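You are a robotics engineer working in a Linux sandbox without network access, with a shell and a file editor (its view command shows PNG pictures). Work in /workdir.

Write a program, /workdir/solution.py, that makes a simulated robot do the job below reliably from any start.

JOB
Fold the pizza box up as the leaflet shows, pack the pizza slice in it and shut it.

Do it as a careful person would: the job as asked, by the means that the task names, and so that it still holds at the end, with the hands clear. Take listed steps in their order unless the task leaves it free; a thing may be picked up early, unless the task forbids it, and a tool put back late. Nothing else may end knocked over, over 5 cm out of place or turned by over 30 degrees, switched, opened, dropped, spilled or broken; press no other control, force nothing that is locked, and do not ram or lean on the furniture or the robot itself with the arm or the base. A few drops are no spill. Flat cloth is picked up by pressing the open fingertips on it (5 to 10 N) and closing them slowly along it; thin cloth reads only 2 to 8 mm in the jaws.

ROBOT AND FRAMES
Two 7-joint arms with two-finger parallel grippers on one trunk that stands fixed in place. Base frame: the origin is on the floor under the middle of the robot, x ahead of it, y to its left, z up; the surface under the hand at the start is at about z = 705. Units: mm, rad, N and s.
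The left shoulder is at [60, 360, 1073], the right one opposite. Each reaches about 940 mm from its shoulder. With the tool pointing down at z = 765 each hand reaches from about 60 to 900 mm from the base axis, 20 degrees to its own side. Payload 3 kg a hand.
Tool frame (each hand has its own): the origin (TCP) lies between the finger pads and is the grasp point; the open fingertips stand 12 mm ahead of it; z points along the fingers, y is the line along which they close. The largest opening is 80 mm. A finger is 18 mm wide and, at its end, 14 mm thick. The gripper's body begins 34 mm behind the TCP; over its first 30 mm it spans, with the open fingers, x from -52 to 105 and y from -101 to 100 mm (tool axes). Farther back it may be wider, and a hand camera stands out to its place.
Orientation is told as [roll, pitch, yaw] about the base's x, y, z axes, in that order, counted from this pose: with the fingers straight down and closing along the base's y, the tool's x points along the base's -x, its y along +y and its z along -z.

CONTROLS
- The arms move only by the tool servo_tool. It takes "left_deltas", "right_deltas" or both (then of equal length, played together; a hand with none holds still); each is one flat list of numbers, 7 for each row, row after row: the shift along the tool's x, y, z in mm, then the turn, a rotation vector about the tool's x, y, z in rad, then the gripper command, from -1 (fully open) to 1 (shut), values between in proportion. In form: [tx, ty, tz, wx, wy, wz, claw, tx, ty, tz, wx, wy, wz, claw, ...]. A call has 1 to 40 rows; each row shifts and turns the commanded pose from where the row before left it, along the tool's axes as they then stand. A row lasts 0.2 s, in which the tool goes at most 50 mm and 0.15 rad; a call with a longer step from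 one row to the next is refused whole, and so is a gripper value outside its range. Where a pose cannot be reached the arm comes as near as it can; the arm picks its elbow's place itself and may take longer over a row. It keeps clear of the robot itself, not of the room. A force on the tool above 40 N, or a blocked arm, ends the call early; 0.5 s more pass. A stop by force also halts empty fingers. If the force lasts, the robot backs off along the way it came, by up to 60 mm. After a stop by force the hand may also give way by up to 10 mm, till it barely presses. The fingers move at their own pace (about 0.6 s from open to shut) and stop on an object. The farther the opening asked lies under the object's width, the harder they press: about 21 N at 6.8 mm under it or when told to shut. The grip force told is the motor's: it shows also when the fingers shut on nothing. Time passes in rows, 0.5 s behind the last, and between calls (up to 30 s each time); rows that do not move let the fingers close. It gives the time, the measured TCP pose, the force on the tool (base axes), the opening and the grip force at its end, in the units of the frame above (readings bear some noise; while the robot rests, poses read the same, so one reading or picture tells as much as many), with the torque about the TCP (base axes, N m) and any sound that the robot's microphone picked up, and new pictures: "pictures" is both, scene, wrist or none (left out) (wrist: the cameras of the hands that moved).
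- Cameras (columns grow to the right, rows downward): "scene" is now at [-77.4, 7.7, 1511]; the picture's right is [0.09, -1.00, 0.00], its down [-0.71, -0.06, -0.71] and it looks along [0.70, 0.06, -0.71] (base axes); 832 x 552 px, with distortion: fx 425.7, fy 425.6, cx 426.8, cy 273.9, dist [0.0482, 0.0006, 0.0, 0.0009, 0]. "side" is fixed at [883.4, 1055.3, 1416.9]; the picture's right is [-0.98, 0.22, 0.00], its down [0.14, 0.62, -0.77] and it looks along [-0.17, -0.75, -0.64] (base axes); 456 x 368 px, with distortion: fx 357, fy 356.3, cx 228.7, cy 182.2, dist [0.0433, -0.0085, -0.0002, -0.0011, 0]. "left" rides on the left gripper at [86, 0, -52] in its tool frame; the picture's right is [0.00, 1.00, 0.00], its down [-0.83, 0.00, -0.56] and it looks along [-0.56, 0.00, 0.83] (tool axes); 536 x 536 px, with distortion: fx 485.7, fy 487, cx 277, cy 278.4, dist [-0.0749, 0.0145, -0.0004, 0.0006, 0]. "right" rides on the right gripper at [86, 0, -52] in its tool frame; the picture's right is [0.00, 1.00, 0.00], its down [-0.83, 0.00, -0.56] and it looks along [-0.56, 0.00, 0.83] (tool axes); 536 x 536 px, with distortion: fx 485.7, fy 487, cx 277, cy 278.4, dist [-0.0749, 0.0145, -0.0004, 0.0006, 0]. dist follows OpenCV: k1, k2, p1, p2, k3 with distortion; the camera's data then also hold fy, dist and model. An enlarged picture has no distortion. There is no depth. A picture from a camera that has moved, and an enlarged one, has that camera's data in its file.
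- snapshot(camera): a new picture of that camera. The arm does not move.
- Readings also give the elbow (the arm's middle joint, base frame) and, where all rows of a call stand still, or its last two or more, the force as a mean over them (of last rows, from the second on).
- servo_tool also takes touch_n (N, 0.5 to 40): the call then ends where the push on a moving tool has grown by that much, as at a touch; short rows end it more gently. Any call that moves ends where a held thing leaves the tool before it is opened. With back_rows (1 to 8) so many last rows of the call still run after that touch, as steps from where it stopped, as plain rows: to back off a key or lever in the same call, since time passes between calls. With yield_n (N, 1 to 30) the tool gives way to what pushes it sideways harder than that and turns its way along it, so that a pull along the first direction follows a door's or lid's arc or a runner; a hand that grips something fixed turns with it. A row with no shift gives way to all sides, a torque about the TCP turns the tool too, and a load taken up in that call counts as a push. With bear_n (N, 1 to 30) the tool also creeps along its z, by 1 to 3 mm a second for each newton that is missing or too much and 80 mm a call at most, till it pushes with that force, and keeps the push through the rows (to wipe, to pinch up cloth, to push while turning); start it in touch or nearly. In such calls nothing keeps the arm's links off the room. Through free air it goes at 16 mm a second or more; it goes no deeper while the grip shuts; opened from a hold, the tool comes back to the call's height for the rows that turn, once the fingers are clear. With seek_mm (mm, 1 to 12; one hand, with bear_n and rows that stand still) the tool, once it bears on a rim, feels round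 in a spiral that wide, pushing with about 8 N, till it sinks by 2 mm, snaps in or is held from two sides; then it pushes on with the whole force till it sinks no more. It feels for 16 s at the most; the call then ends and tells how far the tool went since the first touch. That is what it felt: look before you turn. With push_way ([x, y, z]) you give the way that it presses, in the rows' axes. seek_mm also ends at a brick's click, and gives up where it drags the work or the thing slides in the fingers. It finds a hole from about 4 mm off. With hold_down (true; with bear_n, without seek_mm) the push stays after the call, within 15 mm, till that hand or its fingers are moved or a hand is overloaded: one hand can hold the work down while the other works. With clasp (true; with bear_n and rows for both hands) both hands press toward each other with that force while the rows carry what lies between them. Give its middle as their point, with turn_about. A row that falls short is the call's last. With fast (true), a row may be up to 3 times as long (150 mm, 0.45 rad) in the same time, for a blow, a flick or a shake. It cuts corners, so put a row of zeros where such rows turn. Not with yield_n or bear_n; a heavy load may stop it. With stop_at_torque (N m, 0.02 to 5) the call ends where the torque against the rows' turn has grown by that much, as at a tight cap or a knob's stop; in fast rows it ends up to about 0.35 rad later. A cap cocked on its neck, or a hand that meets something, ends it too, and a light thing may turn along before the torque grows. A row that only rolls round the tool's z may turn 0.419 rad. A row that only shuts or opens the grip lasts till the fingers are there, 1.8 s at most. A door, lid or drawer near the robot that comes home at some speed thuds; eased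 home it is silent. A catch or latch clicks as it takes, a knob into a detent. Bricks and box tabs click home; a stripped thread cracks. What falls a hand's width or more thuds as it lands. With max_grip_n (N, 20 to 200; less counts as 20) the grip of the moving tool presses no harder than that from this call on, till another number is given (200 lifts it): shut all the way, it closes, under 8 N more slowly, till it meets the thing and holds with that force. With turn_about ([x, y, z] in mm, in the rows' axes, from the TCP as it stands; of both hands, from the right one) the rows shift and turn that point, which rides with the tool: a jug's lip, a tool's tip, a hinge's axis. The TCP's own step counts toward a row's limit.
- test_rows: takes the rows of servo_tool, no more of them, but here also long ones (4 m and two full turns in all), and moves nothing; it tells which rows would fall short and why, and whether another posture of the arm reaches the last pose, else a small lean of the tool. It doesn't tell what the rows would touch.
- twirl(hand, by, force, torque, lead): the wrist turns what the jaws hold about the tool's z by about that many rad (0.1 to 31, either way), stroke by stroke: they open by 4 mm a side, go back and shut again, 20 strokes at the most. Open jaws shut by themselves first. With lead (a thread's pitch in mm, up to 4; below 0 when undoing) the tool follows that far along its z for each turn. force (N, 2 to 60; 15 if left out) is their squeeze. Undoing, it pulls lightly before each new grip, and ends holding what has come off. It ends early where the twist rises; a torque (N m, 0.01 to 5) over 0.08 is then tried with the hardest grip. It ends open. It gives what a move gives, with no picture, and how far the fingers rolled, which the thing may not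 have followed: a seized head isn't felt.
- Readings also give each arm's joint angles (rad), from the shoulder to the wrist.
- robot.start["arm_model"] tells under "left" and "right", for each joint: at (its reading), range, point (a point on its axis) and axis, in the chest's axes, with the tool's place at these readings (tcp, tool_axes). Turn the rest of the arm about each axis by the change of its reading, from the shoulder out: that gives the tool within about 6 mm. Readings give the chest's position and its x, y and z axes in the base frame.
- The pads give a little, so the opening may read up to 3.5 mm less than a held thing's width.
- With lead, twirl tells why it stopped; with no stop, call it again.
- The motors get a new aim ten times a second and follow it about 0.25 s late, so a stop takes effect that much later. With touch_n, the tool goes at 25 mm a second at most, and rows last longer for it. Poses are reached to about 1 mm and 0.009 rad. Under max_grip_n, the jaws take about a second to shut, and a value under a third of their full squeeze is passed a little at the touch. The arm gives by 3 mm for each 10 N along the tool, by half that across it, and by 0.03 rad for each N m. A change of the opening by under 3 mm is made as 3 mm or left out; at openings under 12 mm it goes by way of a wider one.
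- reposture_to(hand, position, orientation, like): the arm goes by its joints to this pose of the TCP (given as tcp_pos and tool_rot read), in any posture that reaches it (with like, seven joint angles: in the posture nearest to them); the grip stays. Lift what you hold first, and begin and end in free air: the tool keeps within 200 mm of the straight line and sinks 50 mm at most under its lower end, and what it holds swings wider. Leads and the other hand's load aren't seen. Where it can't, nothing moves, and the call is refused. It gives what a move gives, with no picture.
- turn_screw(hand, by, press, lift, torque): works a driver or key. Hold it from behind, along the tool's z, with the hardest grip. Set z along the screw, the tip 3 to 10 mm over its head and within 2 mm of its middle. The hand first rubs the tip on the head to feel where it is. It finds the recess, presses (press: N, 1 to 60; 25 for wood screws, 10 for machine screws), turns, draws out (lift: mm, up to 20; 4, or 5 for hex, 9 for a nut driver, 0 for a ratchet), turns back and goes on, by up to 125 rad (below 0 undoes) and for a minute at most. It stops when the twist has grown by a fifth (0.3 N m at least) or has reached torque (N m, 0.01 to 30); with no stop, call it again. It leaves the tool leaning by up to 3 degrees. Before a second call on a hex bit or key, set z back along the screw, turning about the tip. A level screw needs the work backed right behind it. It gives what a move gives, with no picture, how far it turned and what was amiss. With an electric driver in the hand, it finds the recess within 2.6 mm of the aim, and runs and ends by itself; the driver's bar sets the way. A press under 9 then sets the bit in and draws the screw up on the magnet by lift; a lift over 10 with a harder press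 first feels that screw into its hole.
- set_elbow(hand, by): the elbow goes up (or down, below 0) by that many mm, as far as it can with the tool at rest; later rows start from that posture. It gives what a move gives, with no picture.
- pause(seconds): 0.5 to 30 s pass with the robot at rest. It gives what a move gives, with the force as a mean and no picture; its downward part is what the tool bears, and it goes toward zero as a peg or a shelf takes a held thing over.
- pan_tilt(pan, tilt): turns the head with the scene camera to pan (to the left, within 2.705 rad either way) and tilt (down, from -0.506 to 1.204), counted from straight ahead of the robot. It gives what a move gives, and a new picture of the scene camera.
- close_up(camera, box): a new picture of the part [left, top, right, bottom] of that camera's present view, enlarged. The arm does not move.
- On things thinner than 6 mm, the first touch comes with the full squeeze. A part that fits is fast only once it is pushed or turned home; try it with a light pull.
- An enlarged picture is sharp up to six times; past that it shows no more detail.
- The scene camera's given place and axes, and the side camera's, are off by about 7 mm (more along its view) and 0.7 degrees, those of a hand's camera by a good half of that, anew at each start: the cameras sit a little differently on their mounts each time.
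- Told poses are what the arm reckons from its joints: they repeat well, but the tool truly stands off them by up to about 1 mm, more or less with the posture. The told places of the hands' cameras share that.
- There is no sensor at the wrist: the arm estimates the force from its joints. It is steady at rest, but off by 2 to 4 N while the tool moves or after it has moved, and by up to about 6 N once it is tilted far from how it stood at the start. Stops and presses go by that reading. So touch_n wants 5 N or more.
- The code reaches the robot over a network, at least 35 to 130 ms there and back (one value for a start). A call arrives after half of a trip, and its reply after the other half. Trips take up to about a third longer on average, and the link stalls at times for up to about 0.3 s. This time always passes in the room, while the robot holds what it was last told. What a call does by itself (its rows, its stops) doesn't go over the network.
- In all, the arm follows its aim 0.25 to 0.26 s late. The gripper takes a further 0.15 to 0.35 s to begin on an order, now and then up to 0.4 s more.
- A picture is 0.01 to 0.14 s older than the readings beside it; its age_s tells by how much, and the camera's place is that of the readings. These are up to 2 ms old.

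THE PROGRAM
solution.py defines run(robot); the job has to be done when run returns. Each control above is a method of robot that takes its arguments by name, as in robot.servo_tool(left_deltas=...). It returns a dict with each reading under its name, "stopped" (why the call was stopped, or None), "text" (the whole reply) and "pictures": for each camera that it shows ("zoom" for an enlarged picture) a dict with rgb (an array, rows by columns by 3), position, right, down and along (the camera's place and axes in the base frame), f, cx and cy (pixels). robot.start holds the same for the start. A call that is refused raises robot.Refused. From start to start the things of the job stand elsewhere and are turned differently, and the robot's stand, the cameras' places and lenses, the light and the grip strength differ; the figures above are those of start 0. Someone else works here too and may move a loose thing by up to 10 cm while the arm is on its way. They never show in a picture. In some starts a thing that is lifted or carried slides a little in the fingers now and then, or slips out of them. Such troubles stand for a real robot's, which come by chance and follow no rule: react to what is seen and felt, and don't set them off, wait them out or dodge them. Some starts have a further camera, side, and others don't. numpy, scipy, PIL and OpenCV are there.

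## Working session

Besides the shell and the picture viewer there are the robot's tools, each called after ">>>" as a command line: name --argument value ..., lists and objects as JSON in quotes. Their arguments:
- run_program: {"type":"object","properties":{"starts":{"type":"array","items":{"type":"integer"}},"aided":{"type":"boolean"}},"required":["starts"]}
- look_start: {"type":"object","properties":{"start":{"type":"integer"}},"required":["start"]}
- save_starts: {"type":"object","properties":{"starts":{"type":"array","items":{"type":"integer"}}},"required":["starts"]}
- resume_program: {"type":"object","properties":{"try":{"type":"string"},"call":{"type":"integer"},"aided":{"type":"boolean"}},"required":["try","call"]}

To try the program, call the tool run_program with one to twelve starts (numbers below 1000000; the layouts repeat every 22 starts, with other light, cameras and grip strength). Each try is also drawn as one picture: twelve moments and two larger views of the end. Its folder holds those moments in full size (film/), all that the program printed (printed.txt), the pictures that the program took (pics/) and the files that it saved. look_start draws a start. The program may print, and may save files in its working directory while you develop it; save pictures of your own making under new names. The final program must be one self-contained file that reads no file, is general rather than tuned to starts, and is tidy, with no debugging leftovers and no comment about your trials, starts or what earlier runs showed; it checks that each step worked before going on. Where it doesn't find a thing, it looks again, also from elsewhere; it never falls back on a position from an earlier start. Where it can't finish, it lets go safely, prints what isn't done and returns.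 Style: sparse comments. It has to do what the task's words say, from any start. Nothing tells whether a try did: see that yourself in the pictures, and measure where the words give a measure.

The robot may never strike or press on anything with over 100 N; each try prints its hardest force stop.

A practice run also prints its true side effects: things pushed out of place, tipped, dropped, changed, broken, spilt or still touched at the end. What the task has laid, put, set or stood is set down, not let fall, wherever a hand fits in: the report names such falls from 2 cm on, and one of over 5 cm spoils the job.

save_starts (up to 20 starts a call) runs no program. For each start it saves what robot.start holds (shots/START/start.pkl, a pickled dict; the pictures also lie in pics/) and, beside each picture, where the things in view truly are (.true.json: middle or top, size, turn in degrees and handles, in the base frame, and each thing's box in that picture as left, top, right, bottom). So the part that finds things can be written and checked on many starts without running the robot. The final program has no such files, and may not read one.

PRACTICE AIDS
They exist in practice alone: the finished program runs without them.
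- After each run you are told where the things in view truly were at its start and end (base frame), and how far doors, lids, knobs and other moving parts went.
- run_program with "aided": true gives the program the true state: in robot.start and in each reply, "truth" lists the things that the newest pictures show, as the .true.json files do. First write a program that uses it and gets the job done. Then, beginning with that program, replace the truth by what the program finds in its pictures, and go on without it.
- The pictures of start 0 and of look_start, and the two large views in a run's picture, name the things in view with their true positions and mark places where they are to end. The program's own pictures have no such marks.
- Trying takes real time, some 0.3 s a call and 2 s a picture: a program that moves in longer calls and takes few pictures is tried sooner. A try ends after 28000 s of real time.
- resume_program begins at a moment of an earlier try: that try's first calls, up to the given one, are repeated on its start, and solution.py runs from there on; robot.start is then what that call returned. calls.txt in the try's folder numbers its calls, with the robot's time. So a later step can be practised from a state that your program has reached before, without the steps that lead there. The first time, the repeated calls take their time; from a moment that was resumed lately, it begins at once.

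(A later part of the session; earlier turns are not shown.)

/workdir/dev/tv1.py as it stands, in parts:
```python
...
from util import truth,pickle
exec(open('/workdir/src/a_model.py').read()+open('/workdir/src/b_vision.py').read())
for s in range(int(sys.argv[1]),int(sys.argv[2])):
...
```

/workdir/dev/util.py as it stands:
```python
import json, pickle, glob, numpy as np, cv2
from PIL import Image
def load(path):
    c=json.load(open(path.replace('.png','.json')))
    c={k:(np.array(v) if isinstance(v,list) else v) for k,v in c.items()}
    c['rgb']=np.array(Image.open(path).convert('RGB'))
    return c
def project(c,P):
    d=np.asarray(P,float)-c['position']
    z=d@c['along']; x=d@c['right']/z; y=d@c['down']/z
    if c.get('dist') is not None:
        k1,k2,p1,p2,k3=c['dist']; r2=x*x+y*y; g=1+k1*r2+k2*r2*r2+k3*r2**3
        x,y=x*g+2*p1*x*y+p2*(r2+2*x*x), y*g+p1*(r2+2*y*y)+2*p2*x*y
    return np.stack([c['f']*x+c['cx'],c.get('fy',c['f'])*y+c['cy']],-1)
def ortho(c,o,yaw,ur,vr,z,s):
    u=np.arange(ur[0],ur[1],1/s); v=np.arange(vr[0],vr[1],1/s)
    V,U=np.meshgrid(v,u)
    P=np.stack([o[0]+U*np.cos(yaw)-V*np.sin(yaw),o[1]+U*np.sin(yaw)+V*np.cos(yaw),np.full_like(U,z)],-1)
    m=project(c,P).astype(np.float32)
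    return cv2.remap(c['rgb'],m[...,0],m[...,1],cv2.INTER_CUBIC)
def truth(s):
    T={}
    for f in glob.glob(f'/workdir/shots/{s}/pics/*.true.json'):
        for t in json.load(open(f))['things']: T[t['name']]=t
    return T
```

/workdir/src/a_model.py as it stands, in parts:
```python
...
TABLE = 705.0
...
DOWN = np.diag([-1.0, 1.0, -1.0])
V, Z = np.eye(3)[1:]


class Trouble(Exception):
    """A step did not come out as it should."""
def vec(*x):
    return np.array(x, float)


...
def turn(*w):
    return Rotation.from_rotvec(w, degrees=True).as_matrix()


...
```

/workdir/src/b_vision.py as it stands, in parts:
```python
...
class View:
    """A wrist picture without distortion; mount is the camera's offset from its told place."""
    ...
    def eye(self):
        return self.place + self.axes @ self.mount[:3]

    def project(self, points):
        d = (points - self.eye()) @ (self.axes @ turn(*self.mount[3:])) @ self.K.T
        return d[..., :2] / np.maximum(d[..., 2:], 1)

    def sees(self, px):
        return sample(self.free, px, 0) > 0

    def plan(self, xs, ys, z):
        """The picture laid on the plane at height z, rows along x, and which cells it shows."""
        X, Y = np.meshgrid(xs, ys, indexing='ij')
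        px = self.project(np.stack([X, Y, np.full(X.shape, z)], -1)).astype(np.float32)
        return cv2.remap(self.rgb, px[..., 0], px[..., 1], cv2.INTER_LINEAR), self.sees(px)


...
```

```bash
cd /workdir; ls runs | tail -20; cat runs/043_start0/printed.txt | head -80; ls runs/043_start0; head -c 3000 runs/043_start0/log.txt; cat shots/0/pics/*left*.true.json | head -c 2500
```

```text
027_start20
028_start11
028_start25
028_start3
028_start33
029_start0
030_start0
031_start0
032_start0
033_start0
034_start0
035_start0
036_start0
037_start0
038_start0
039_start0
040_start0
041_start0
042_start0
043_start0
[0] x: far=89 far_back=81 far_wing=95 flap=70 front=90 inner=89 near=89 near_back=81 near_wing=95 top=90 @578,81,5
[7] hold:  @577,81,5
   gap 2.9 [ 0.7 -0.7 -0.4]
   hoisted [-2.1  3.1 -0.5] back=50 far_back=87 lid=10 near_back=87 near_wing=87 @578,80,6 tilt2
[20] hoist: back=17 far_back=81 lid=6 near_back=81 near_wing=91 @579,82,5 tilt1
   back [-0.3 -0.4 -1.8] back=78 far_back=89 lid=19 near_back=89 @578,82,5 tilt1
[33] back: back=36 far_back=85 lid=8 near_back=85 @578,82,5
   grip 32.1 4.2
   down 31.5 3.1 [-0.38052513  0.23494813 -1.6       ]
{'name': 'pizza slice', 'centre': [579.0, 84.0, 724.0], 'size': [50.0, 103.0, 33.0], 'yaw': -84.0, 'tilt': 0, 'foot_top_z': [708.0, 741.0]}
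[44] packed:  @578,82,5
[49] hold:  @578,82,5
   43 [ 0.5 -1. ] [-3.3 18.6] back=90 far_back=90 lid=43 near_back=90 @578,82,5
   off [-1.5  0.2] [-2.6 -0.2] lid=41 @578,78,5
   61 [-0.2  0.6] [-2.8  0.1] lid=59 @579,76,5
   folded [ 0.2 -0.7] [-5.5  0.9] back=85 flap=111 lid=67 @578,79,5
   65 [1.6 1.1] [-4.8  0.6] lid=70 @578,79,5
   68 [2.1 0.5] [-5.6 -0.5] flap=109 lid=73 @578,80,5
   72 [ 1.6 -0.3] [-6.5 -0.7] flap=99 lid=77 @578,80,5
   75 [0.1 0. ] [-5.1  0.4] back=87 flap=95 lid=80 @578,80,5
   let go [-1.3 -0.7] [-1.8  0.1]  @578,79,5
   91 [-0.3  1.6] [-1.9  0.4] back=89 flap=88 lid=92 @578,79,5
   free [-1.3 -1.4] [-2.4 -0.5]  @578,79,5
   later [-1.1 -1.2] [-2.4 -0.5]  @578,79,5
calls.txt
film
film.png
log.txt
pics
printed.txt
solution.py
t: 554.5
left_tcp_pos: [523.8, 359.0, 866.8]
left_tool_rot: [0.009, 0.0, -1.482]
left_contact_force: [2.2, -0.2, -0.4]
left_wrist_torque: [0.0, 0.2, 0.2]
left_finger_gap: 0.0
left_gripper_force: 15.8
left_joint angles: [-0.834, 0.197, 0.798, 2.519, -0.302, 0.496, -1.264]
left_elbow: [183.0, 408.1, 1371.9]
right_tcp_pos: [565.3, 228.2, 721.9]
right_tool_rot: [-0.003, -0.444, 1.663]
right_contact_force: [-1.3, -4.1, 23.9]
right_still pressing with: 24
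right_wrist_torque: [0.08, 0.26, 0.15]
right_finger_gap: 43.5
right_gripper_force: 0.1
right_joint angles: [0.487, 1.21, 0.452, 1.3, -0.096, 0.435, -0.97]
right_elbow: [326.9, -177.0, 1116.0]
left joints allow a turn about the tool's z of: [2.967, -3.491]
chest position: [-0.5, 0.1, 1073.0]
chest axes: [[1.0, 0.0001, 0.0004], [-0.0001, 1.0, 0.0], [-0.0004, 0.0, 1.0]]
head pan, tilt: [0.089, 0.789]

t: 556.0
left_tcp_pos: [524.7, 358.6, 866.5]
left_tool_rot: [0.005, -0.002, -1.484]
left_contact_force: [0.6, -0.7, -0.7]
left_wrist_torque: [0.06, 0.09, 0.25]
left_finger_gap: 0.0
left_gripper_force: 15.9
left_joint angles: [-0.838, 0.201, 0.799, 2.517, -0.298, 0.497, -1.269]
left_elbow: [183.9, 409.0, 1371.0]
right_tcp_pos: [561.1, 227.2, 839.8]
right_tool_rot: [0.0, -0.436, 1.66]
right_contact_force: [1.0, -1.6, -0.5]
right_wrist_torque: [0.22, 0.21, 0.26]
right_finger_gap: 43.5
right_gripper_force: 0.1
right_joint angles: [0.435, 0.946, 0.496, 1.466, -0.077, 0.534, -0.909]
right_elbow: [313.9, -199.1, 1199.1]
right joints allow a turn about the tool's z of: [3.491, -3.142]
chest position: [-0.0, 0.1, 1073.0]
chest axes: [[1.0, 0.0, -0.0001], [0.0, 1.0, 0.0], [0.0001, 0.0, 1.0]]
head pan, tilt: [0.089, 0.789]

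t: 558.0
left_tcp_pos: [524.5, 358.9, 866.5]
left_tool_rot: [0.005, -0.002, -1.484]
left_contact_force: [1.0, -0.3, -1.6]
left_wrist_torque: [0.02, 0.14, 0.19]
left_finger_gap: 0.0
left_gripper_force: 15.9
left_joint angles: [-0.838, 0.199, 0.799, 2.517, -0.298, 0.497, -1.269]
left_elbow: [183.9, 409.0, 1371.0]
right_tcp_pos: [671.1, 18.2, 882.3]
right_tool_rot: [-0.002, -0.49, 1.663]
right_contact_force: [-0.6, -1.2, -0.8]
right_wrist_torque: [0.15, 0.12, 0.07]
right_finger_gap: 79.6
right_gripper_force: 0.0
right_joint angles: [-0.065, 0.799, 0.651, 1.672, 0.028, 0.628, -1.297]
right_elbow: [335.0, -328.0, 1246.1]
right joints allow a turn about the tool's z of: [3.84, -2.793]
chest position: [-0.1, 0.2, 1073.0]
chest axes: [[1.0, 0.0, 0.0], [0.0, 1.0, -0.0001], [0.0, 0.0001, 1.0]]
head pan, tilt: [0.089, 0.789]

t: 560.2
left_tcp_pos: [524.5, 358.6, 866.6]
left_tool_rot: [0.005, -0.002, -1.484]
left_contact_force: [0.9, -0.7, -1.2]
left_wrist_torque: [0.09, 0.11, 0.15]
left_finger_gap: 0.0
left_gripper_force: 15.6
left_joint angles: [-0.838, 0.199, 0.799, 2.517, -0.298, 0.497, -1.269]
left_elbow: [183.9, 409.0, 1371.0]
right_tcp_pos: [670.9, 16.9, 782.3]
right_tool_rot: [0.002, -0.487, 1.651]
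right_contact_force: [0.3, -1.8, 0.2]
right_wrist_torque: [0.08, 0.09, 0.25]
right_finger_gap: 79.6
righ{"time_s": 0.0, "things": [{"name": "pizza box", "centre": [685.0, 222.0, 706.0], "size": [153.0, 148.0, 3.0], "yaw": 1.0, "tilt": 0, "foot_top_z": [705.0, 708.0], "box": [55, 190, 245, 340]}, {"name": "pizza slice", "centre": [682.0, -125.0, 726.0], "size": [50.0, 103.0, 33.0], "yaw": -88.0, "tilt": 0, "foot_top_z": [710.0, 743.0]}, {"name": "pizza box inside", "top": [685.0, 224.0, 708.0], "size": [126.0, 111.0], "yaw": 1.0}, {"name": "pizza box left back ear", "centre": [578.0, 321.0, 706.0], "handles": [[589.0, 343.0, 706.0]], "moves": "turns", "axis": [1.0, 0.01, 0.0], "pivot": [577.0, 291.0, 706.0], "now": 0.0, "shut_open": [90.0, 0.0], "box": [227, 119, 308, 188]}, {"name": "pizza box left lid wing", "centre": [588.0, 426.0, 706.0], "handles": [[567.0, 441.0, 706.0]], "moves": "turns", "axis": [-0.01, 1.0, 0.0], "pivot": [610.0, 423.0, 706.0], "now": 0.0, "shut_open": [90.0, 0.0], "box": [317, 131, 470, 197]}, {"name": "pizza box left side", "centre": [579.0, 221.0, 706.0], "moves": "turns", "axis": [-0.01, 1.0, 0.0], "pivot": [609.0, 221.0, 706.0], "now": -0.0, "shut_open": [90.0, 0.0], "box": [37, 118, 233, 195]}, {"name": "pizza box back wall", "centre": [684.0, 326.0, 706.0], "moves": "turns", "axis": [1.0, 0.01, 0.0], "pivot": [684.0, 296.0, 706.0], "now": -0.0, "shut_open": [90.0, 0.0], "box": [235, 190, 310, 338]}, {"name": "pizza box lid", "centre": [682.0, 424.0, 706.0], "moves": "turns", "axis": [1.0, 0.01, 0.0], "pivot": [683.0, 355.0, 706.0], "now": 0.0, "shut_open": [90.0, 0.0], "box": [306, 192, 479, 334]}, {"name": "pizza box left front ear", "centre": [581.0, 120.0, 706.0], "handles": [[593.0, 98.0, 706.0]], "moves": "turns", "axis": [-1.0, -0.01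, 0.0], "pivot": [580.0, 150.0, 706.0], "now": -0.0, "shut_open": [90.0, 0.0], "box": [-8, 124, 59, 193]}, {"name": "pizza box lid flap", "centre": [681.0, 518.0, 706.0], "handles": [[681.0, 536.0, 706.0]], "moves": "turns", "axis": [1.0, 0.01, 0.0], "pivot": [681.0, 493.0, 706.0], "now": 0.0, "shut_open": [90.0, 0.0], "box": [447, 199, 533, 328]}, {"name": "pizza plate", "centre": [687.0, -125.0, 714.0], "size": [170.0, 170.0, 17.0], "yaw": -88.0, "tilt": 0, "foot_top_z": [705.0, 722.0]}, {"name": "pizza box right back ear", "centre": [790.0, 324.0, 706.0], "handles": [[785.0, 346.0, 706.0]], "moves": "turns", "axis": [1.0, 0.01, 0.0], "pivot": [791.0, 294.0, 706.0], "now": 0.0, "shut_open": [90.0, 0.0], "box": [241, 338, 302, 380]}, {"name": "pizza box front wall", "centre": [687.0, 118.0, 
```

View /workdir/runs/043_start0/film.png

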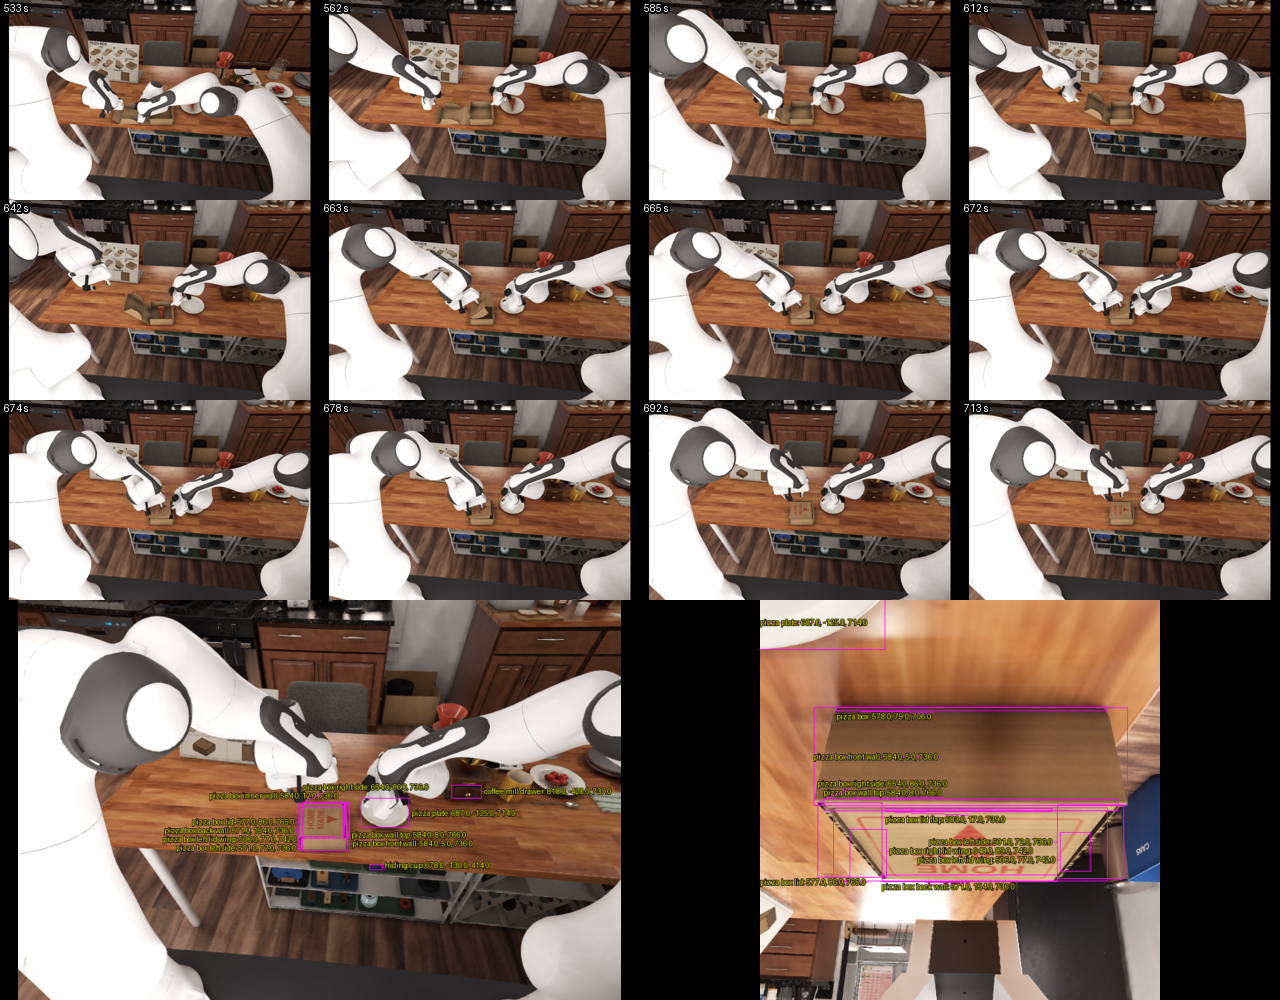

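```bash
cd /workdir; cat runs/031_start0/printed.txt | head -70; echo; cat runs/035_start0/printed.txt | head -50; cat runs/034_start0/printed.txt | head -30; python3 -c "
import pickle;d=pickle.load(open('shots/0/start.pkl','rb'));print(list(d.keys()));print(d['pictures']['left'].keys())"
```

```text
[11] slide:  @606,211,-19
[24] slide:  @569,185,-2
[37] slide:  @567,186,-1
[43] hold:  @567,186,-1
   edge 13.5 F [-9.9  7.2  0.6] tip [-126.4  -32.3   -1. ]
[60] lift: near=31 @579,184,-3
   bore [ 4.3  0.9 21.4] near=146 near_back=-20 near_front=-20 @579,184,-3
[68] push: near=88 near_back=-12 near_front=-12 @579,184,-3
   edge 12.0 F [11.7  4.7 -0.1] tip [129.1 -32.3   1.7]
[85] lift: far=30 @571,185,-1
   bore [-2.9  1.4 22.9] far=144 far_back=-16 far_front=-15 @572,185,-1
[93] push: far=87 far_back=-10 far_front=-10 @569,186,-1
   gap 2.9 [ 1.  -0.9  0.4]
[105] far_back: far_back=81 @569,186,-1
   gap 2.5 [ 0.1 -1.5 -0.7]
[112] near_back: near_back=81 @568,186,0
[117] hold:  @568,186,0
   gap 2.7 [-0.9 -2.3 -0.5]
[125] near_front: near_front=86 @569,187,0
   gap 2.9 [-2.2 -1.1 -0.9]
[132] far_front: far_front=86 @569,187,0
   edge 4.5 F [-4.8 -9.9  4.1] tip [  -0.  -196.    -0.3]
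[148] lift: inner=5 top=24 @570,188,0
[153] push: top=73 @570,188,0
   gap 2.9 [-1.  -0.9 -1. ]
[162] carry: front=50 inner=3 top=54 @571,188,0

[0] x: far=89 far_back=81 far_front=90 front=90 inner=100 near=89 near_back=81 near_front=90 top=81 @571,188,0
   seated [ -0.5 -69.5  15.2] [-10.6  -5.1  22.2] inner=90 top=89 @571,188,0
[8] seat:  @571,188,0
   elbow [-0.92  0.2   0.72  2.49 -0.28  0.52 -1.55] [179.0, 426.0, 1369.9]
   gap 9.4
[12] shift:  @575,80,5
[17] hold:  @575,81,5
   edge 7.5 F [-10.8   3.    5.2] tip [-116.   233.4   -0.3]
[30] lift: near_wing=27 @578,81,4
   pushed [-53.2 231.7  16. ] [-0.4 -2.6  2.8] near_wing=159 @578,81,4
[37] push: near_wing=95 @578,81,4
[-0.34  0.41  0.31  2.69 -0.51  0.06 -1.04]
   edge 6.0 F [10.7  1.5 -0.4] tip [118.9 234.3   4.3]
[49] lift: far_wing=28 @578,81,5
   pushed [ 54.4 231.6  16. ] [ 1.7 -1.4  2.5] far_wing=158 @578,81,5
[56] push: far_wing=95 @578,81,5
[-0.4   0.8   0.44  1.9  -0.44  0.54 -1.18]
   edge 3.0 F [-1.  10.4  2.1] tip [  0.3 321.3   0.4]
[66] lift: flap=32 @578,81,5
   pushed [  0.2 240.    7.9] [-1.2  0.3 11.8] flap=172 @578,81,5
[75] push: flap=103 @578,81,5
[-0.71  0.63  0.52  2.35 -0.43  0.29 -1.34]
[0] x: far=91 far_back=81 far_front=91 front=90 inner=45 near=90 near_back=81 near_front=90 top=97 @571,188,0
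   shut gap 22.1 [ -0.1 -75.6  22. ] [ 0.1  4.7 -0.3] far_front=90 inner=66 top=95 @571,188,0
   rock gap 18.7 [ -0.5 -76.   20.9] [-1.6 -0.3 -0.6] back=-2 front=89 inner=79 top=86 @571,188,0
   back gap 19.9 [  0.1 -76.3  23.5] [-3.2  1.8  3.6] back=-0 inner=74 top=89 @571,188,0
   rock gap 15.1 [  0.2 -76.   22.9] [-0.6 -2.   3.3] back=-5 inner=95 lid=4 top=76 @571,188,0 tilt1
   back gap 14.9 [  0.4 -75.8  23.9] [-3.1 -0.2  7.2] back=-0 lid=0 @571,188,0
   rock gap 14.3 [  0.5 -76.   22.2] [-0.   2.6  2.3] back=-7 inner=102 lid=5 top=72 @571,188,0 tilt2
   back gap 9.4 [  0.6 -76.   22.9] [-4.  -2.7  5.4] back=-0 far=89 inner=105 lid=0 near=89 top=75 @571,188,0
  ! 408.6 heard: click, click
   pump gap 9.4 [  0.9 -76.2  22.2] [1.3 3.5 1.5] inner=100 top=81 @571,188,0
   pump gap 9.4 [ -0.6 -76.   20.6] [-2.1  2.2 -0.4]  @571,188,0
   pump gap 9.4 [  0.1 -76.2  20.8] [ 0.5  1.9 -0.3] inner=98 top=83 @571,188,0
['stopped', 'text', 't', 'left_tcp_pos', 'left_tool_rot', 'left_contact_force', 'left_wrist_torque', 'left_finger_gap', 'left_gripper_force', 'left_joint angles', 'left_elbow', 'right_tcp_pos', 'right_tool_rot', 'right_contact_force', 'right_wrist_torque', 'right_finger_gap', 'right_gripper_force', 'right_joint angles', 'right_elbow', 'chest position', 'chest axes', 'head pan, tilt', 'pictures', 'arm_model']
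dict_keys(['position', 'right', 'down', 'along', 'f', 'cx', 'cy', 'fy', 'dist', 'model', 'age_s', 'rgb'])
```

```bash
cd /workdir; cat runs/*/printed.txt | grep '  !' | sed -E 's/^ *! [0-9.]+ //; s/[-0-9.]+/N/g' | cut -c1-220 | sort | uniq -c | sort -rn | head -20; tail -5 runs/043_start0/calls.txt | cut -c1-200; ls -la --time-style=full-iso runs/031_start0/ runs/030_start0 | head -30; ls runs/031_start0/pics | head
```

```text
     14 stopped in row N (left hand): the force on the tool passed its limit at N N (the readings are from after the stop); the commanded pose is now the measured one
      7 stopped in row N (right hand): the force on the tool passed its limit at N N (the readings are from after the stop); the commanded pose is now the measured one
      7 right hand out of reach, approached as far as the arm can: row N (row N: the arm is stretched; short by N mm and N rad)
      4 stopped in row N (right hand): the held thing left the tool; the commanded pose is now the measured one
      4 left hand out of reach, approached as far as the arm can: row N (row N: the arm is stretched; short by N mm and N rad)
      3 stopped in row N (left hand): the force on the tool changed by as much as was asked; the commanded pose now lies on the row's line, as far along as the tool got
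      3 left hand out of reach, approached as far as the arm can: row N (row N: joint N at its end (N is at the shoulder); short by N mm and N rad)
      2 stopped in row N (right hand): the force on the tool passed its limit at N N (the readings are from after the stop) (hand on the other arm); the commanded pose is now the measured one
      2 stopped in row N (right hand): the force on the tool changed by as much as was asked; the commanded pose now lies on the row's line, as far along as the tool got
      1 heard: click, click
375 691.7 s snapshot
376 691.8 s snapshot
377 712.4 s pause
378 712.4 s snapshot
379 712.5 s snapshot
runs/030_start0:
total 1616
drwxr-xr-x  4 agent agent    4096 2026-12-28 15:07:38.037758033 +0000 .
drwxr-xr-x 46 agent agent    4096 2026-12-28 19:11:58.786458909 +0000 ..
-rw-r--r--  1 agent agent    2250 1970-01-01 00:00:00.000000000 +0000 calls.txt
drwxr-xr-x  2 agent agent    4096 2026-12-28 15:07:38.021758033 +0000 film
-rw-r--r--  1 agent agent 1533223 1970-01-01 00:00:00.000000000 +0000 film.png
-rw-r--r--  1 agent agent   72259 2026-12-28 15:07:21.844533739 +0000 log.txt
drwxr-xr-x  2 agent agent    4096 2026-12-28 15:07:24.400863699 +0000 pics
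-rw-r--r--  1 agent agent     922 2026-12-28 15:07:24.417757382 +0000 printed.txt
-rw-r--r--  1 agent agent   13970 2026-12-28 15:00:46.234725506 +0000 solution.py

runs/031_start0/:
total 1684
drwxr-xr-x  4 agent agent    4096 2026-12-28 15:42:42.437858637 +0000 .
drwxr-xr-x 46 agent agent    4096 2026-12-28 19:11:58.786458909 +0000 ..
-rw-r--r--  1 agent agent    3669 1970-01-01 00:00:00.000000000 +0000 calls.txt
drwxr-xr-x  2 agent agent    4096 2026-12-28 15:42:42.417858636 +0000 film
-rw-r--r--  1 agent agent 1566467 1970-01-01 00:00:00.000000000 +0000 film.png
-rw-r--r--  1 agent agent  109762 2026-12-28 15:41:04.604296702 +0000 log.txt
drwxr-xr-x  2 agent agent    4096 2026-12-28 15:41:07.741372686 +0000 pics
-rw-r--r--  1 agent agent    1043 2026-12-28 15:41:07.765854111 +0000 printed.txt
-rw-r--r--  1 agent agent   14702 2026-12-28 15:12:48.315534798 +0000 solution.py
000_left.json
000_left.png
000_right.json
000_right.png
000_scene.json
000_scene.png
000_side.json
000_side.png
016_side.json
016_side.png
```

```bash
cd /workdir; grep -h -i -B0 'stop' runs/*/log.txt | sed -E 's/[-0-9.]+/N/g' | cut -c1-200 | sort | uniq -c | sort -rn | head; for r in 027_start20 026_start20 025_start20 024_start20 023_start20; do echo "# $r"; cat runs/$r/printed.txt 2>/dev/null | cut -c1-170 | tail -22; done | head -90
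```

```text
    179 N
    164 stops so far: N, the hardest at N N
     14 stopped in row N (left hand): the force on the tool passed its limit at N N (the readings are from after the stop); the commanded pose is now the measured one
      9 stopped in row N (left hand): the force on the tool changed by as much as was asked; the commanded pose now lies on the row's line, as far along as the tool got
      7 stopped in row N (right hand): the force on the tool passed its limit at N N (the readings are from after the stop); the commanded pose is now the measured one
      4 stopped in row N (right hand): the held thing left the tool; the commanded pose is now the measured one
      4 stopped in row N (right hand): the force on the tool changed by as much as was asked; the commanded pose now lies on the row's line, as far along as the tool got
      2 stopped in row N (right hand): the force on the tool passed its limit at N N (the readings are from after the stop) (hand on the other arm); the commanded pose is now the measured one
# 027_start20
[0] x: far=78 far_back=82 far_front=82 front=50 inner=47 near=79 near_back=82 near_front=82 top=11 @594,172,-7
   30 gap 60.2 [  0.8 -79.9  38.5] [-2.2 -4.4  5.2] far_front=94 front=91 inner=78 near_front=93 @594,172,-7
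   26 gap 61.0 [  1.5 -79.8  33.2] [-3.9 -3.9 15.1] inner=83 @594,172,-7
   bear 12 gap 60.5 [  1.4 -79.8  27.4] [-2.5 -2.2  8.6] far=80 inner=89 top=14 @594,172,-7
   bear 18 gap 61.0 [  2.3 -79.8  15.5] [-2.6 -1.1 13.5] far_front=92 inner=98 near=81 top=18 @594,172,-7
   bear 22 gap 60.7 [  3.1 -76.2  10.7] [-3.4 -4.4 21.1] far=82 inner=96 top=24 @594,172,-7
   bear 28 gap 60.5 [  2.8 -75.2  10.5] [ -6.9 -11.1  26.9] inner=87 top=33 @594,173,-7
# 026_start20
[0] x: far=84 far_back=82 far_front=92 front=90 inner=108 near=84 near_back=82 near_front=92 top=25 @594,172,-7
   45 gap 46.2 5.2 [  1.8 -75.8  20.8] [-0.3  1.3 21.8] far_front=90 near_front=90 @594,172,-7
   33 gap 43.2 22.5 [  1.7 -76.9  20.9] [ 2.9  9.9 21.9] back=-7 inner=115 lid=5 top=24 @594,172,-7 tilt2
   21 gap 42.2 20.0 [  1.1 -79.3  20.8] [ 5.3 19.6 17.1] back=-11 inner=117 lid=8 @594,171,-8 tilt3
   12 gap 41.0 22.2 [  0.2 -81.   20.7] [ 4.5 25.1 15.9] back=-15 inner=119 lid=10 @593,169,-8 tilt4
   shut gap 40.6 22.0 [  0.2 -82.1  20.9] [ 2.1 24.1 16.8] inner=121 top=21 @593,169,-8 tilt4
   13 gap 41.0 22.3 [ -0.4 -81.7  21.1] [ 2.2  3.6 -0.8] back=-5 inner=125 lid=4 top=15 @592,168,-8 tilt1
   bear gap 41.5 23.4 [  0.3 -80.4  21.2] [-9.1 -5.1 27.4] back=-3 inner=127 lid=2 top=11 @593,168,-8 tilt1
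   shut gap 41.5 24.3 [  0.5 -80.3  21.1] [-7.3 -4.3 24.4]  @593,168,-8 tilt1
  ! 455.4 stopped in row 6 (left hand): the force on the tool passed its limit at 40 N (the readings are from after the stop); the commanded pose is now the measured one
   open gap 45.2 19.8 [ -3.3 -80.9  61.5] [-0.3 -0.2 -2.8] back=-11 far=86 front=88 inner=120 lid=18 near=86 @590,164,-9 tilt8
{'pizza box inner wall': {'name': 'pizza box inner wall', 'centre': [583.0, 119.0, 790.0], 'handles': [[585.0, 133.0, 774.0]], 'moves': 'turns', 'axis': [-0.99, 0.15, 0.0
# 025_start20
[0] x: far=78 far_back=82 far_front=82 front=50 inner=47 near=79 near_back=82 near_front=82 top=11 @594,172,-7
   20 gap 45.1 [  0.  -76.2  53.8] [-1.  -0.7  4.7] far_front=94 front=90 inner=76 near_front=91 top=14 @594,172,-7
   0 gap 43.4 [  1.  -76.   65.2] [-4.8 -7.2 15.5] far_front=96 inner=80 near_front=93 @594,172,-7
   10 gap 44.4 [  1.1 -76.2  59.8] [-1.8 -2.4  8.1] far=80 inner=86 top=15 @594,172,-7
   18 gap 44.5 [  2.1 -75.2  46.4] [-1.4 -0.5 12.1] far=82 inner=99 near=82 top=18 @594,172,-7
   26 gap 46.4 [  1.6 -74.7  20.9] [-0.7  0.2 11.7] far=84 inner=108 near=84 near_front=90 top=26 @594,172,-7
   26 gap 46.6 [  1.8 -74.3  20.8] [-6.4 -4.5 27.8] near_front=92 @594,172,-7
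# 024_start20
[0] x: far=78 far_back=82 far_front=82 front=50 inner=47 near=79 near_back=82 near_front=82 top=11 @594,172,-7
   -122 gap 44.9 [-0.2 -0.7  4.5] front=58 inner=74 top=16 @594,172,-7 []
   -98 gap 44.9 [-1.7 -1.6  2.9] far_front=85 front=74 inner=70 near_front=85 @594,172,-7 []
   -77 gap 45.2 [ 0.8 -2.7  2.3] far_front=89 front=87 inner=63 near_front=89 @594,172,-7 []
   -76.5 gap 44.5 [-3.  -6.8  9.8] far_front=96 front=91 inner=77 near_front=94 top=12 @594,172,-7 []
  ! 424.2 stopped in row 4 (right hand): the force on the tool passed its limit at 45 N (the readings are from after the stop); the commanded pose is now the measured one
   -76 gap 45.2 [-2.   2.5  4.9] far_front=89 front=87 inner=81 near_front=91 top=15 @595,174,-7 []
  ! 425.5 stopped in row 4 (right hand): the force on the tool passed its limit at 42 N (the readings are from after the stop); the commanded pose is now the measured one
   21 gap 50.2 [-1.   0.6  2.8] far_front=93 front=91 inner=84 @597,175,-7 []
  ! 426.5 stopped in row 2 (right hand): the force on the tool passed its limit at 51 N (the readings are from after the stop); the commanded pose is now the measured one
   shut gap 24.1 [ 0.9 -1.7  5.4] far=80 far_front=91 inner=98 top=9 @598,178,-6 []
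  ! 427.5 stopped in row 3 (right hand): the force on the tool passed its limit at 45 N (the readings are from after the stop); the commanded pose is now the measured one
   open gap 30.6 [0.4 2.  3.4] front=89 inner=91 near=80 top=18 @598,178,-6 []
[18] roll:  @598,178,-6
# 023_start20
[0] x: far=80 far_back=82 far_front=82 near=80 near_back=82 near_front=82 @592,171,-7
[3] hold:  @592,171,-7
   edge 7.5 F [ -2.6 -10.    0.9] tip [   1.9 -194.5    0.2]
   lifted F [-1.  -2.5  3.9] inner=49 top=26 @594,173,-7
[16] lift: inner=21 top=11 @594,173,-7
   pushed F [ 1.2 -2.   3.2] front=2 inner=119 top=26 @594,173,-7
[21] push: inner=71 top=12 @594,173,-7
   gap 2.7 [0.8 0.6 1.1]
   carried 30 [-2.3 -6.5  0.9] back=7 front=6 @594,173,-7 tilt7
   carried 60 [ 0.6 -3.3  1.3] back=1 front=53 inner=40 top=10 @594,173,-7 tilt1
   carried 93 [ 1.  -2.   0.5] far=78 far_front=89 front=88 inner=17 near=79 near_front=89 top=8 @594,173,-7 tilt1
[31] carry: far_front=82 front=50 inner=47 near_front=82 top=11 @594,172,-7
```

```bash
cd /workdir; for r in runs/0[2-4]*; do s=$(stat -c %Y $r/solution.py); e=$(stat -c %Y $r/printed.txt); echo "$(basename $r) real $((e-s))s  $(tail -1 $r/calls.txt | cut -c1-20) first: $(head -1 $r/log.txt 2>/dev/null)"; done; cat runs/028_start11/printed.txt | head -20 | cut -c1-150
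```

```text
020_start20 real 652s  107 340.3 s snapshot first: t: 231.9
021_start20 real 956s  139 402.9 s snapshot first: t: 343.7
022_start20 real 303s  140 406.3 s snapshot first: t: 343.6
023_start20 real 314s  140 412.5 s snapshot first: t: 343.5
024_start20 real 601s  158 427.6 s snapshot first: t: 415.8
025_start20 real 195s  155 437.4 s snapshot first: t: 415.8
026_start20 real 174s  174 455.5 s snapshot first: t: 438.1
027_start20 real 88s  155 434.6 s snapshot first: t: 415.8
028_start11 real 273s  51 77.0 s snapshot first: t: 3.5
028_start25 real 262s  49 73.4 s snapshot first: t: 4.0
028_start3 real 257s  48 71.8 s snapshot first: t: 4.0
028_start33 real 263s  48 73.7 s snapshot first: t: 3.4
029_start0 real 864s  85 199.4 s servo_too first: t: 5.0
030_start0 real 398s  108 142.8 s snapshot first: t: 3.2
031_start0 real 1699s  172 368.8 s snapshot first: t: 3.3
032_start0 real 1957s  194 397.0 s snapshot first: t: 371.5
033_start0 real 165s  201 405.7 s snapshot first: t: 386.6
034_start0 real 157s  205 413.5 s snapshot first: t: 386.5
035_start0 real 705s  281 558.1 s snapshot first: t: 410.3
036_start0 real 835s  323 625.7 s servo_to first: t: 559.7
037_start0 real 393s  327 635.9 s servo_to first: t: 559.8
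038_start0 real 518s  363 675.7 s servo_to first: t: 629.9
039_start0 real 249s  371 702.3 s servo_to first: t: 629.9
040_start0 real 246s  380 694.2 s snapshot first: t: 629.8
041_start0 real 1229s  378 708.1 s snapshot first: t: 534.2
042_start0 real 558s  365 691.1 s snapshot first: t: 536.6
043_start0 real 753s  379 712.5 s snapshot first: t: 554.5
[3] hold:  @656,188,-5
   edge 15.0 F [-9.9  5.2  2.5] tip [-126.1  -32.8    1.1]
   lifted F [-5.8  4.1  6.4] near=66 @666,187,-7
[24] lift: near=31 @666,187,-7
   pushed F [-0.1 -1.2  3.9] near=131 @667,187,-7
[33] 135: near=77 @667,187,-7
   pushed F [-1.3  0.   4.4] near=133 @667,187,-7
   bore [ 3.2  1.2 20.2] near=145 near_back=-18 near_front=-18 @667,187,-7
[46] more: near=88 near_back=-12 near_front=-12 @667,187,-7
```

```bash
cd /workdir; python3 - <<'E'
import sys; sys.path.insert(0,'dev')
from util import *
ims=[]
for s in (0,5,12,17,23,28,33,38):
    c=load(f'shots/{s}/pics/000_right.png') if glob.glob(f'shots/{s}/pics/000_right.png') else load(glob.glob(f'shots/{s}/pics/*right.png')[0])
    im=c['rgb']; l=np.log(cv2.GaussianBlur(im.astype(np.float32),(0,0),.8)+8); r=np.clip((l[...,0]-l[...,1])*220,0,255).astype(np.uint8)
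    ims.append(np.vstack([cv2.resize(im,(300,300)),cv2.resize(cv2.applyColorMap(r,cv2.COLORMAP_TURBO)[...,::-1],(300,300))]))
Image.fromarray(np.vstack([np.hstack(ims[:4]),np.hstack(ims[4:])])).save('/tmp/c.png')
E
```

```text
(no output)
```

View /tmp/c.png

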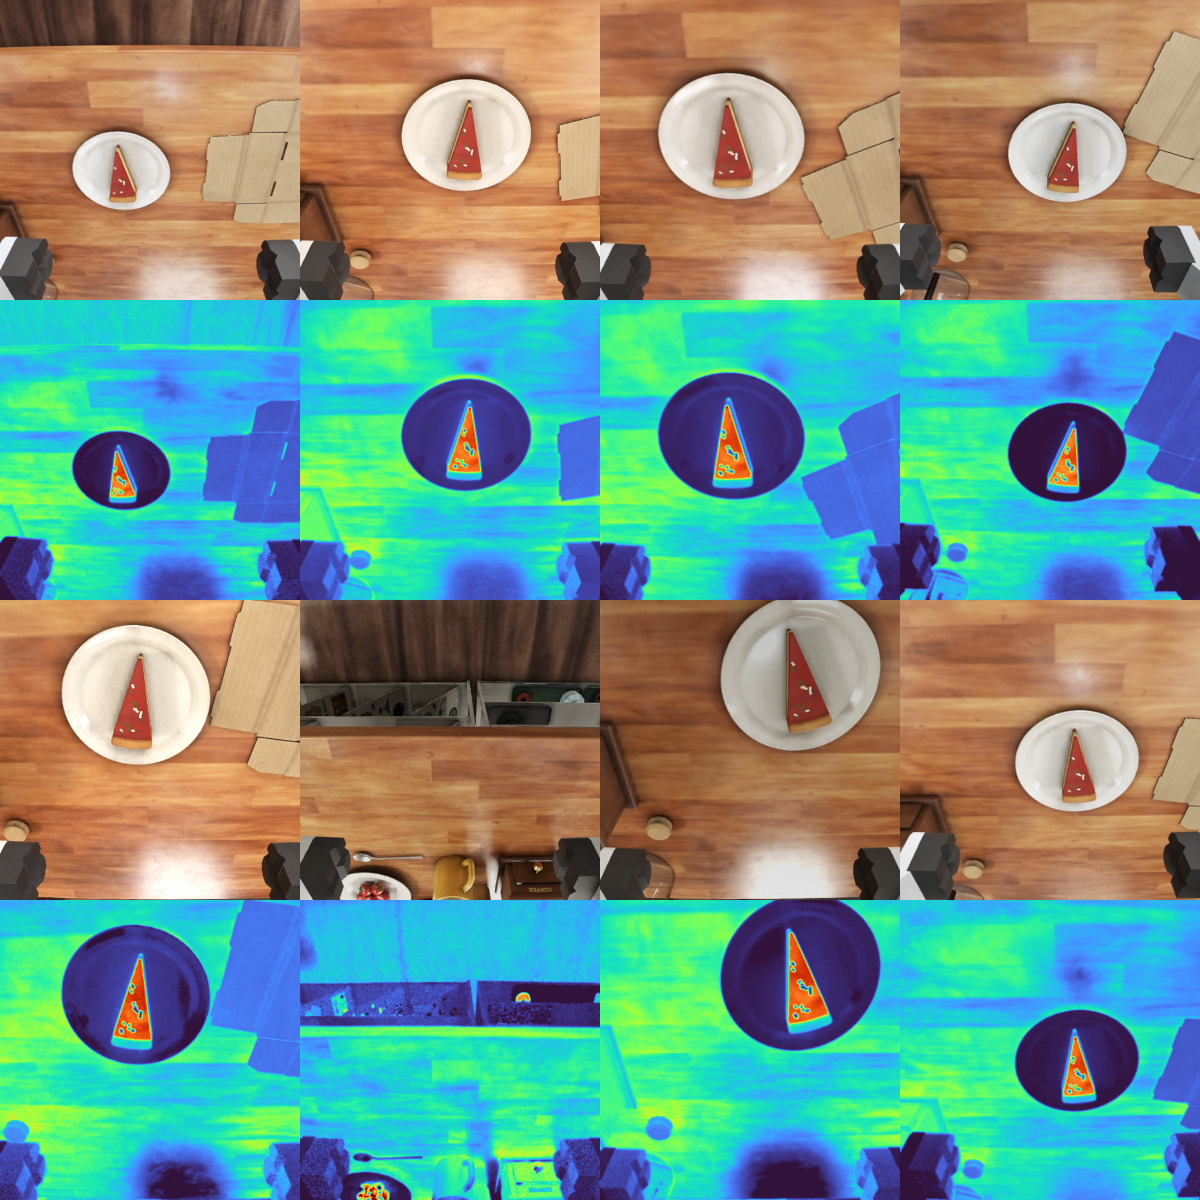

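```bash
cd /workdir; python3 - <<'E'
s=open('src/b_vision.py').read()
s=s.replace('''    def plan(self, xs, ys, z):
        """The picture laid on the plane at height z, rows along x, and which cells it shows."""
        X, Y = np.meshgrid(xs, ys, indexing='ij')
        px = self.project(np.stack([X, Y, np.full(X.shape, z)], -1)).astype(np.float32)
        return cv2.remap(self.rgb, px[..., 0], px[..., 1], cv2.INTER_LINEAR), self.sees(px)
''','''    def plan(self, height, cell):
        """The picture laid on a level plane, rows along x; also which cells it shows, and their places."""
        gaze = self.axes[:, 2]
        middle = self.eye() + gaze * (TABLE + height - self.eye()[2]) / gaze[2]
        steps = np.arange(-300, 300, cell)
        grid = np.stack(np.meshgrid(steps, steps, [0], indexing='ij'), -1)[:, :, 0] + middle
        px = self.project(grid).astype(np.float32)
        return cv2.remap(self.rgb, px[..., 0], px[..., 1], cv2.INTER_LINEAR), self.sees(px), grid[..., :2]
''')
s+='''

def find_slice(view, floor):
    """Middle and heading (tip to crust) of the red-topped wedge that lies at the height floor."""
    rgb, seen, grid = view.plan(floor + SLICE_TOP, 1.0)
    sauce = (np.log(rgb + 8) @ (1, -2, 1) > 0.42) & seen
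    sauce = cv2.morphologyEx(np.uint8(sauce), cv2.MORPH_CLOSE, np.ones((3, 3)))
    for contour in cv2.findContours(sauce, cv2.RETR_EXTERNAL, cv2.CHAIN_APPROX_SIMPLE)[0]:
        if not 1300 < cv2.contourArea(contour) < 2700:
            continue
        cells = grid[cv2.fillConvexPoly(np.zeros_like(sauce), cv2.convexHull(contour), 1) > 0]
        middle = cells.mean(0)
        spread, ways = np.linalg.eigh(np.cov(cells.T))
        way = ways[:, 1] * -np.sign((((cells - middle) @ ways[:, 1]) ** 3).sum())
        if 7 < spread[0] ** 0.5 < 12 and 17 < spread[1] ** 0.5 < 25:
            return vec(*middle - SAUCE_OFFSET * way, np.degrees(np.arctan2(way[1], way[0])))
    return None


def find_plate(view, near):
    """Middle of the pale disc at or beside a point."""
    rgb, seen, grid = view.plan(16, 2.0)
    red = np.where(seen, np.clip(np.log(rgb + 8) @ (1, -1, 0), 0.05, 0.35), 0.2)
    radius = 2 * np.hypot(*np.mgrid[-48:49, -48:49])
    outside, inside = (np.abs(radius - r) < 4 for r in (PLATE_RADIUS + 5, PLATE_RADIUS - 5))
    rim = cv2.filter2D(red, -1, outside / outside.sum() - inside / inside.sum())
    rim[np.linalg.norm(grid - near[:2], axis=-1) > 200] = 0
    return grid.reshape(-1, 2)[rim.argmax()] if rim.max() > 0.12 else None


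def find_table_edge(view):
    """The x at which the bright wood of the table begins."""
    rgb, seen, grid = view.plan(0, 2.0)
    rows = seen.sum(1) > 60
    wood = np.array([np.median(row[ok] @ (1, 0, -1)) for row, ok in zip(rgb[rows], seen[rows])])
    rise = (wood[4:] - wood[:-4]) / np.percentile(wood, 80)
    rise[[np.median(wood[:i + 1]) > 0.5 * np.percentile(wood, 80) for i in range(len(rise))]] = 0
    return grid[rows, 0, 0][rise.argmax() + 2] if rise.max() > 0.25 else None
'''
open('src/b_vision.py','w').write(s)
s=open('src/a_model.py').read()
s=s.replace("V, Z = np.eye(3)[1:]\n","V, Z = np.eye(3)[1:]\nPLATE_RADIUS, PLATE_FLOOR = 85, 5\nSLICE_TOP, SAUCE_OFFSET = 30, 11\n")
open('src/a_model.py','w').write(s)
E
cat > dev/tv2.py <<'E'
import sys,time; sys.path.insert(0,'/workdir/dev')
from util import truth,pickle
exec(open('/workdir/src/a_model.py').read()+open('/workdir/src/b_vision.py').read())
D=[]
for s in range(0,40):
    d=pickle.load(open(f'/workdir/shots/{s}/start.pkl','rb')); T=truth(s); t=time.time()
    v=View(d['pictures']['right'],'right'); p=find_slice(v,5); e=find_table_edge(v)
    if p is None: print(s,'none',e); continue
    b=T['pizza slice']; q=find_plate(v,p); err=p-vec(*b['centre'][:2],b['yaw']+90); err[:2]=turn(0,0,-p[2])[:2,:2]@err[:2]; D.append(err)
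    print(s,err.round(1),None if q is None else (q-T['pizza plate']['centre'][:2]).round(),e and round(e),round(T['pizza plate']['centre'][0]),round(time.time()-t,1),end=' | ' if s%2==0 else '\n')
print(np.mean(D,0),np.std(D,0))
E
python3 dev/tv2.py
```

```text
0 [-10.3   3.9   0.2] [-5.  4.] 475 687 0.2 | 1 [-1.8  2.5 -0.4] [2. 2.] None 674 0.1
2 [-12.2  -2.9  -0.3] [-5. -3.] None 677 0.1 | 3 [-17.9  -2.8  -0.8] [-13.  -2.] None 637 0.1
4 [-1.2  3.1 -0.9] [2. 3.] None 610 0.1 | 5 [-9.4 -1.1 -0.2] [-5. -1.] None 635 0.1
6 [-7.3  0.4  0.3] [-0. -0.] None 756 0.1 | 7 [-9.   2.  -0.6] [-4.  2.] None 669 0.1
8 [-14.6  -1.1  -0.3] [-8. -1.] None 590 0.1 | 9 [-4.4 -1.4 -0.5] [ 1. -2.] None 670 0.1
10 none 575.5305589160416
11 [-4.9  2.8 -0.2] [-1.  3.] None 669 0.1
12 [-5.5  1.   0. ] [1. 1.] None 565 0.1 | 13 [-10.   -4.8  -0.8] [-3. -8.] None 588 0.1
14 [-7.1 -3.7 -0.9] [-2. -3.] None 604 0.1 | 15 [-6.6  0.8 -0.4] [-1.  1.] None 614 0.1
16 [ 1.4 -0.7 -0.1] [ 7. -1.] None 656 0.1 | 17 [-13.   -7.2  -0.6] [-8. -6.] None 774 0.1
18 [-10.5   0.2  -0.5] [-6. -1.] None 712 0.1 | 19 [-3.2  5.2  0.7] [2. 5.] None 629 0.1
20 [-10.   -5.   -1.3] [-6. -4.] None 643 0.1 | 21 [-6.3 -3.9 -0.4] [ 1. -3.] None 722 0.1
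22 [-8.3 -0.9 -0.5] [-2. -2.] 475 687 0.1 | 23 [-9.8  0.  -0.7] [-6.  2.] None 674 0.1
24 [-6.4 -0.2 -0.6] [-1.  1.] None 677 0.1 | 25 [-4.8  0.1  0.2] [0. 1.] None 637 0.1
26 [-3.4 -2.1 -0. ] [4. 0.] None 610 0.1 | 27 [-5.4  0.1 -0. ] [-0.  0.] None 635 0.1
28 none 514.1285679699794
29 [-10.2   4.3  -0.6] [-5.  5.] None 669 0.1
30 [-1.4 -1.4  0.2] [5. 0.] None 590 0.2 | 31 [-11.9  -2.7  -0.7] [-5. -2.] None 670 0.1
32 [-2.3 -2.5  0.6] [-2. -3.] None 573 0.1 | 33 [-1.6 -3.8 -0. ] [ 5. -2.] None 669 0.2
34 [-3.9  5.1  0.2] [0. 6.] None 565 0.1 | 35 [-1.9  2.1 -0.2] [4. 1.] None 588 0.2
36 [-9.1 -3.1 -0.5] [-4. -2.] None 604 0.1 | 37 [-5.   1.9 -0.3] [1. 2.] None 614 0.1
38 [-7.1  1.9  0.3] [-3.  2.] None 656 0.1 | 39 none None
[-6.92967085 -0.3706586  -0.28309349] [4.16530027 2.92424969 0.42869726]
```

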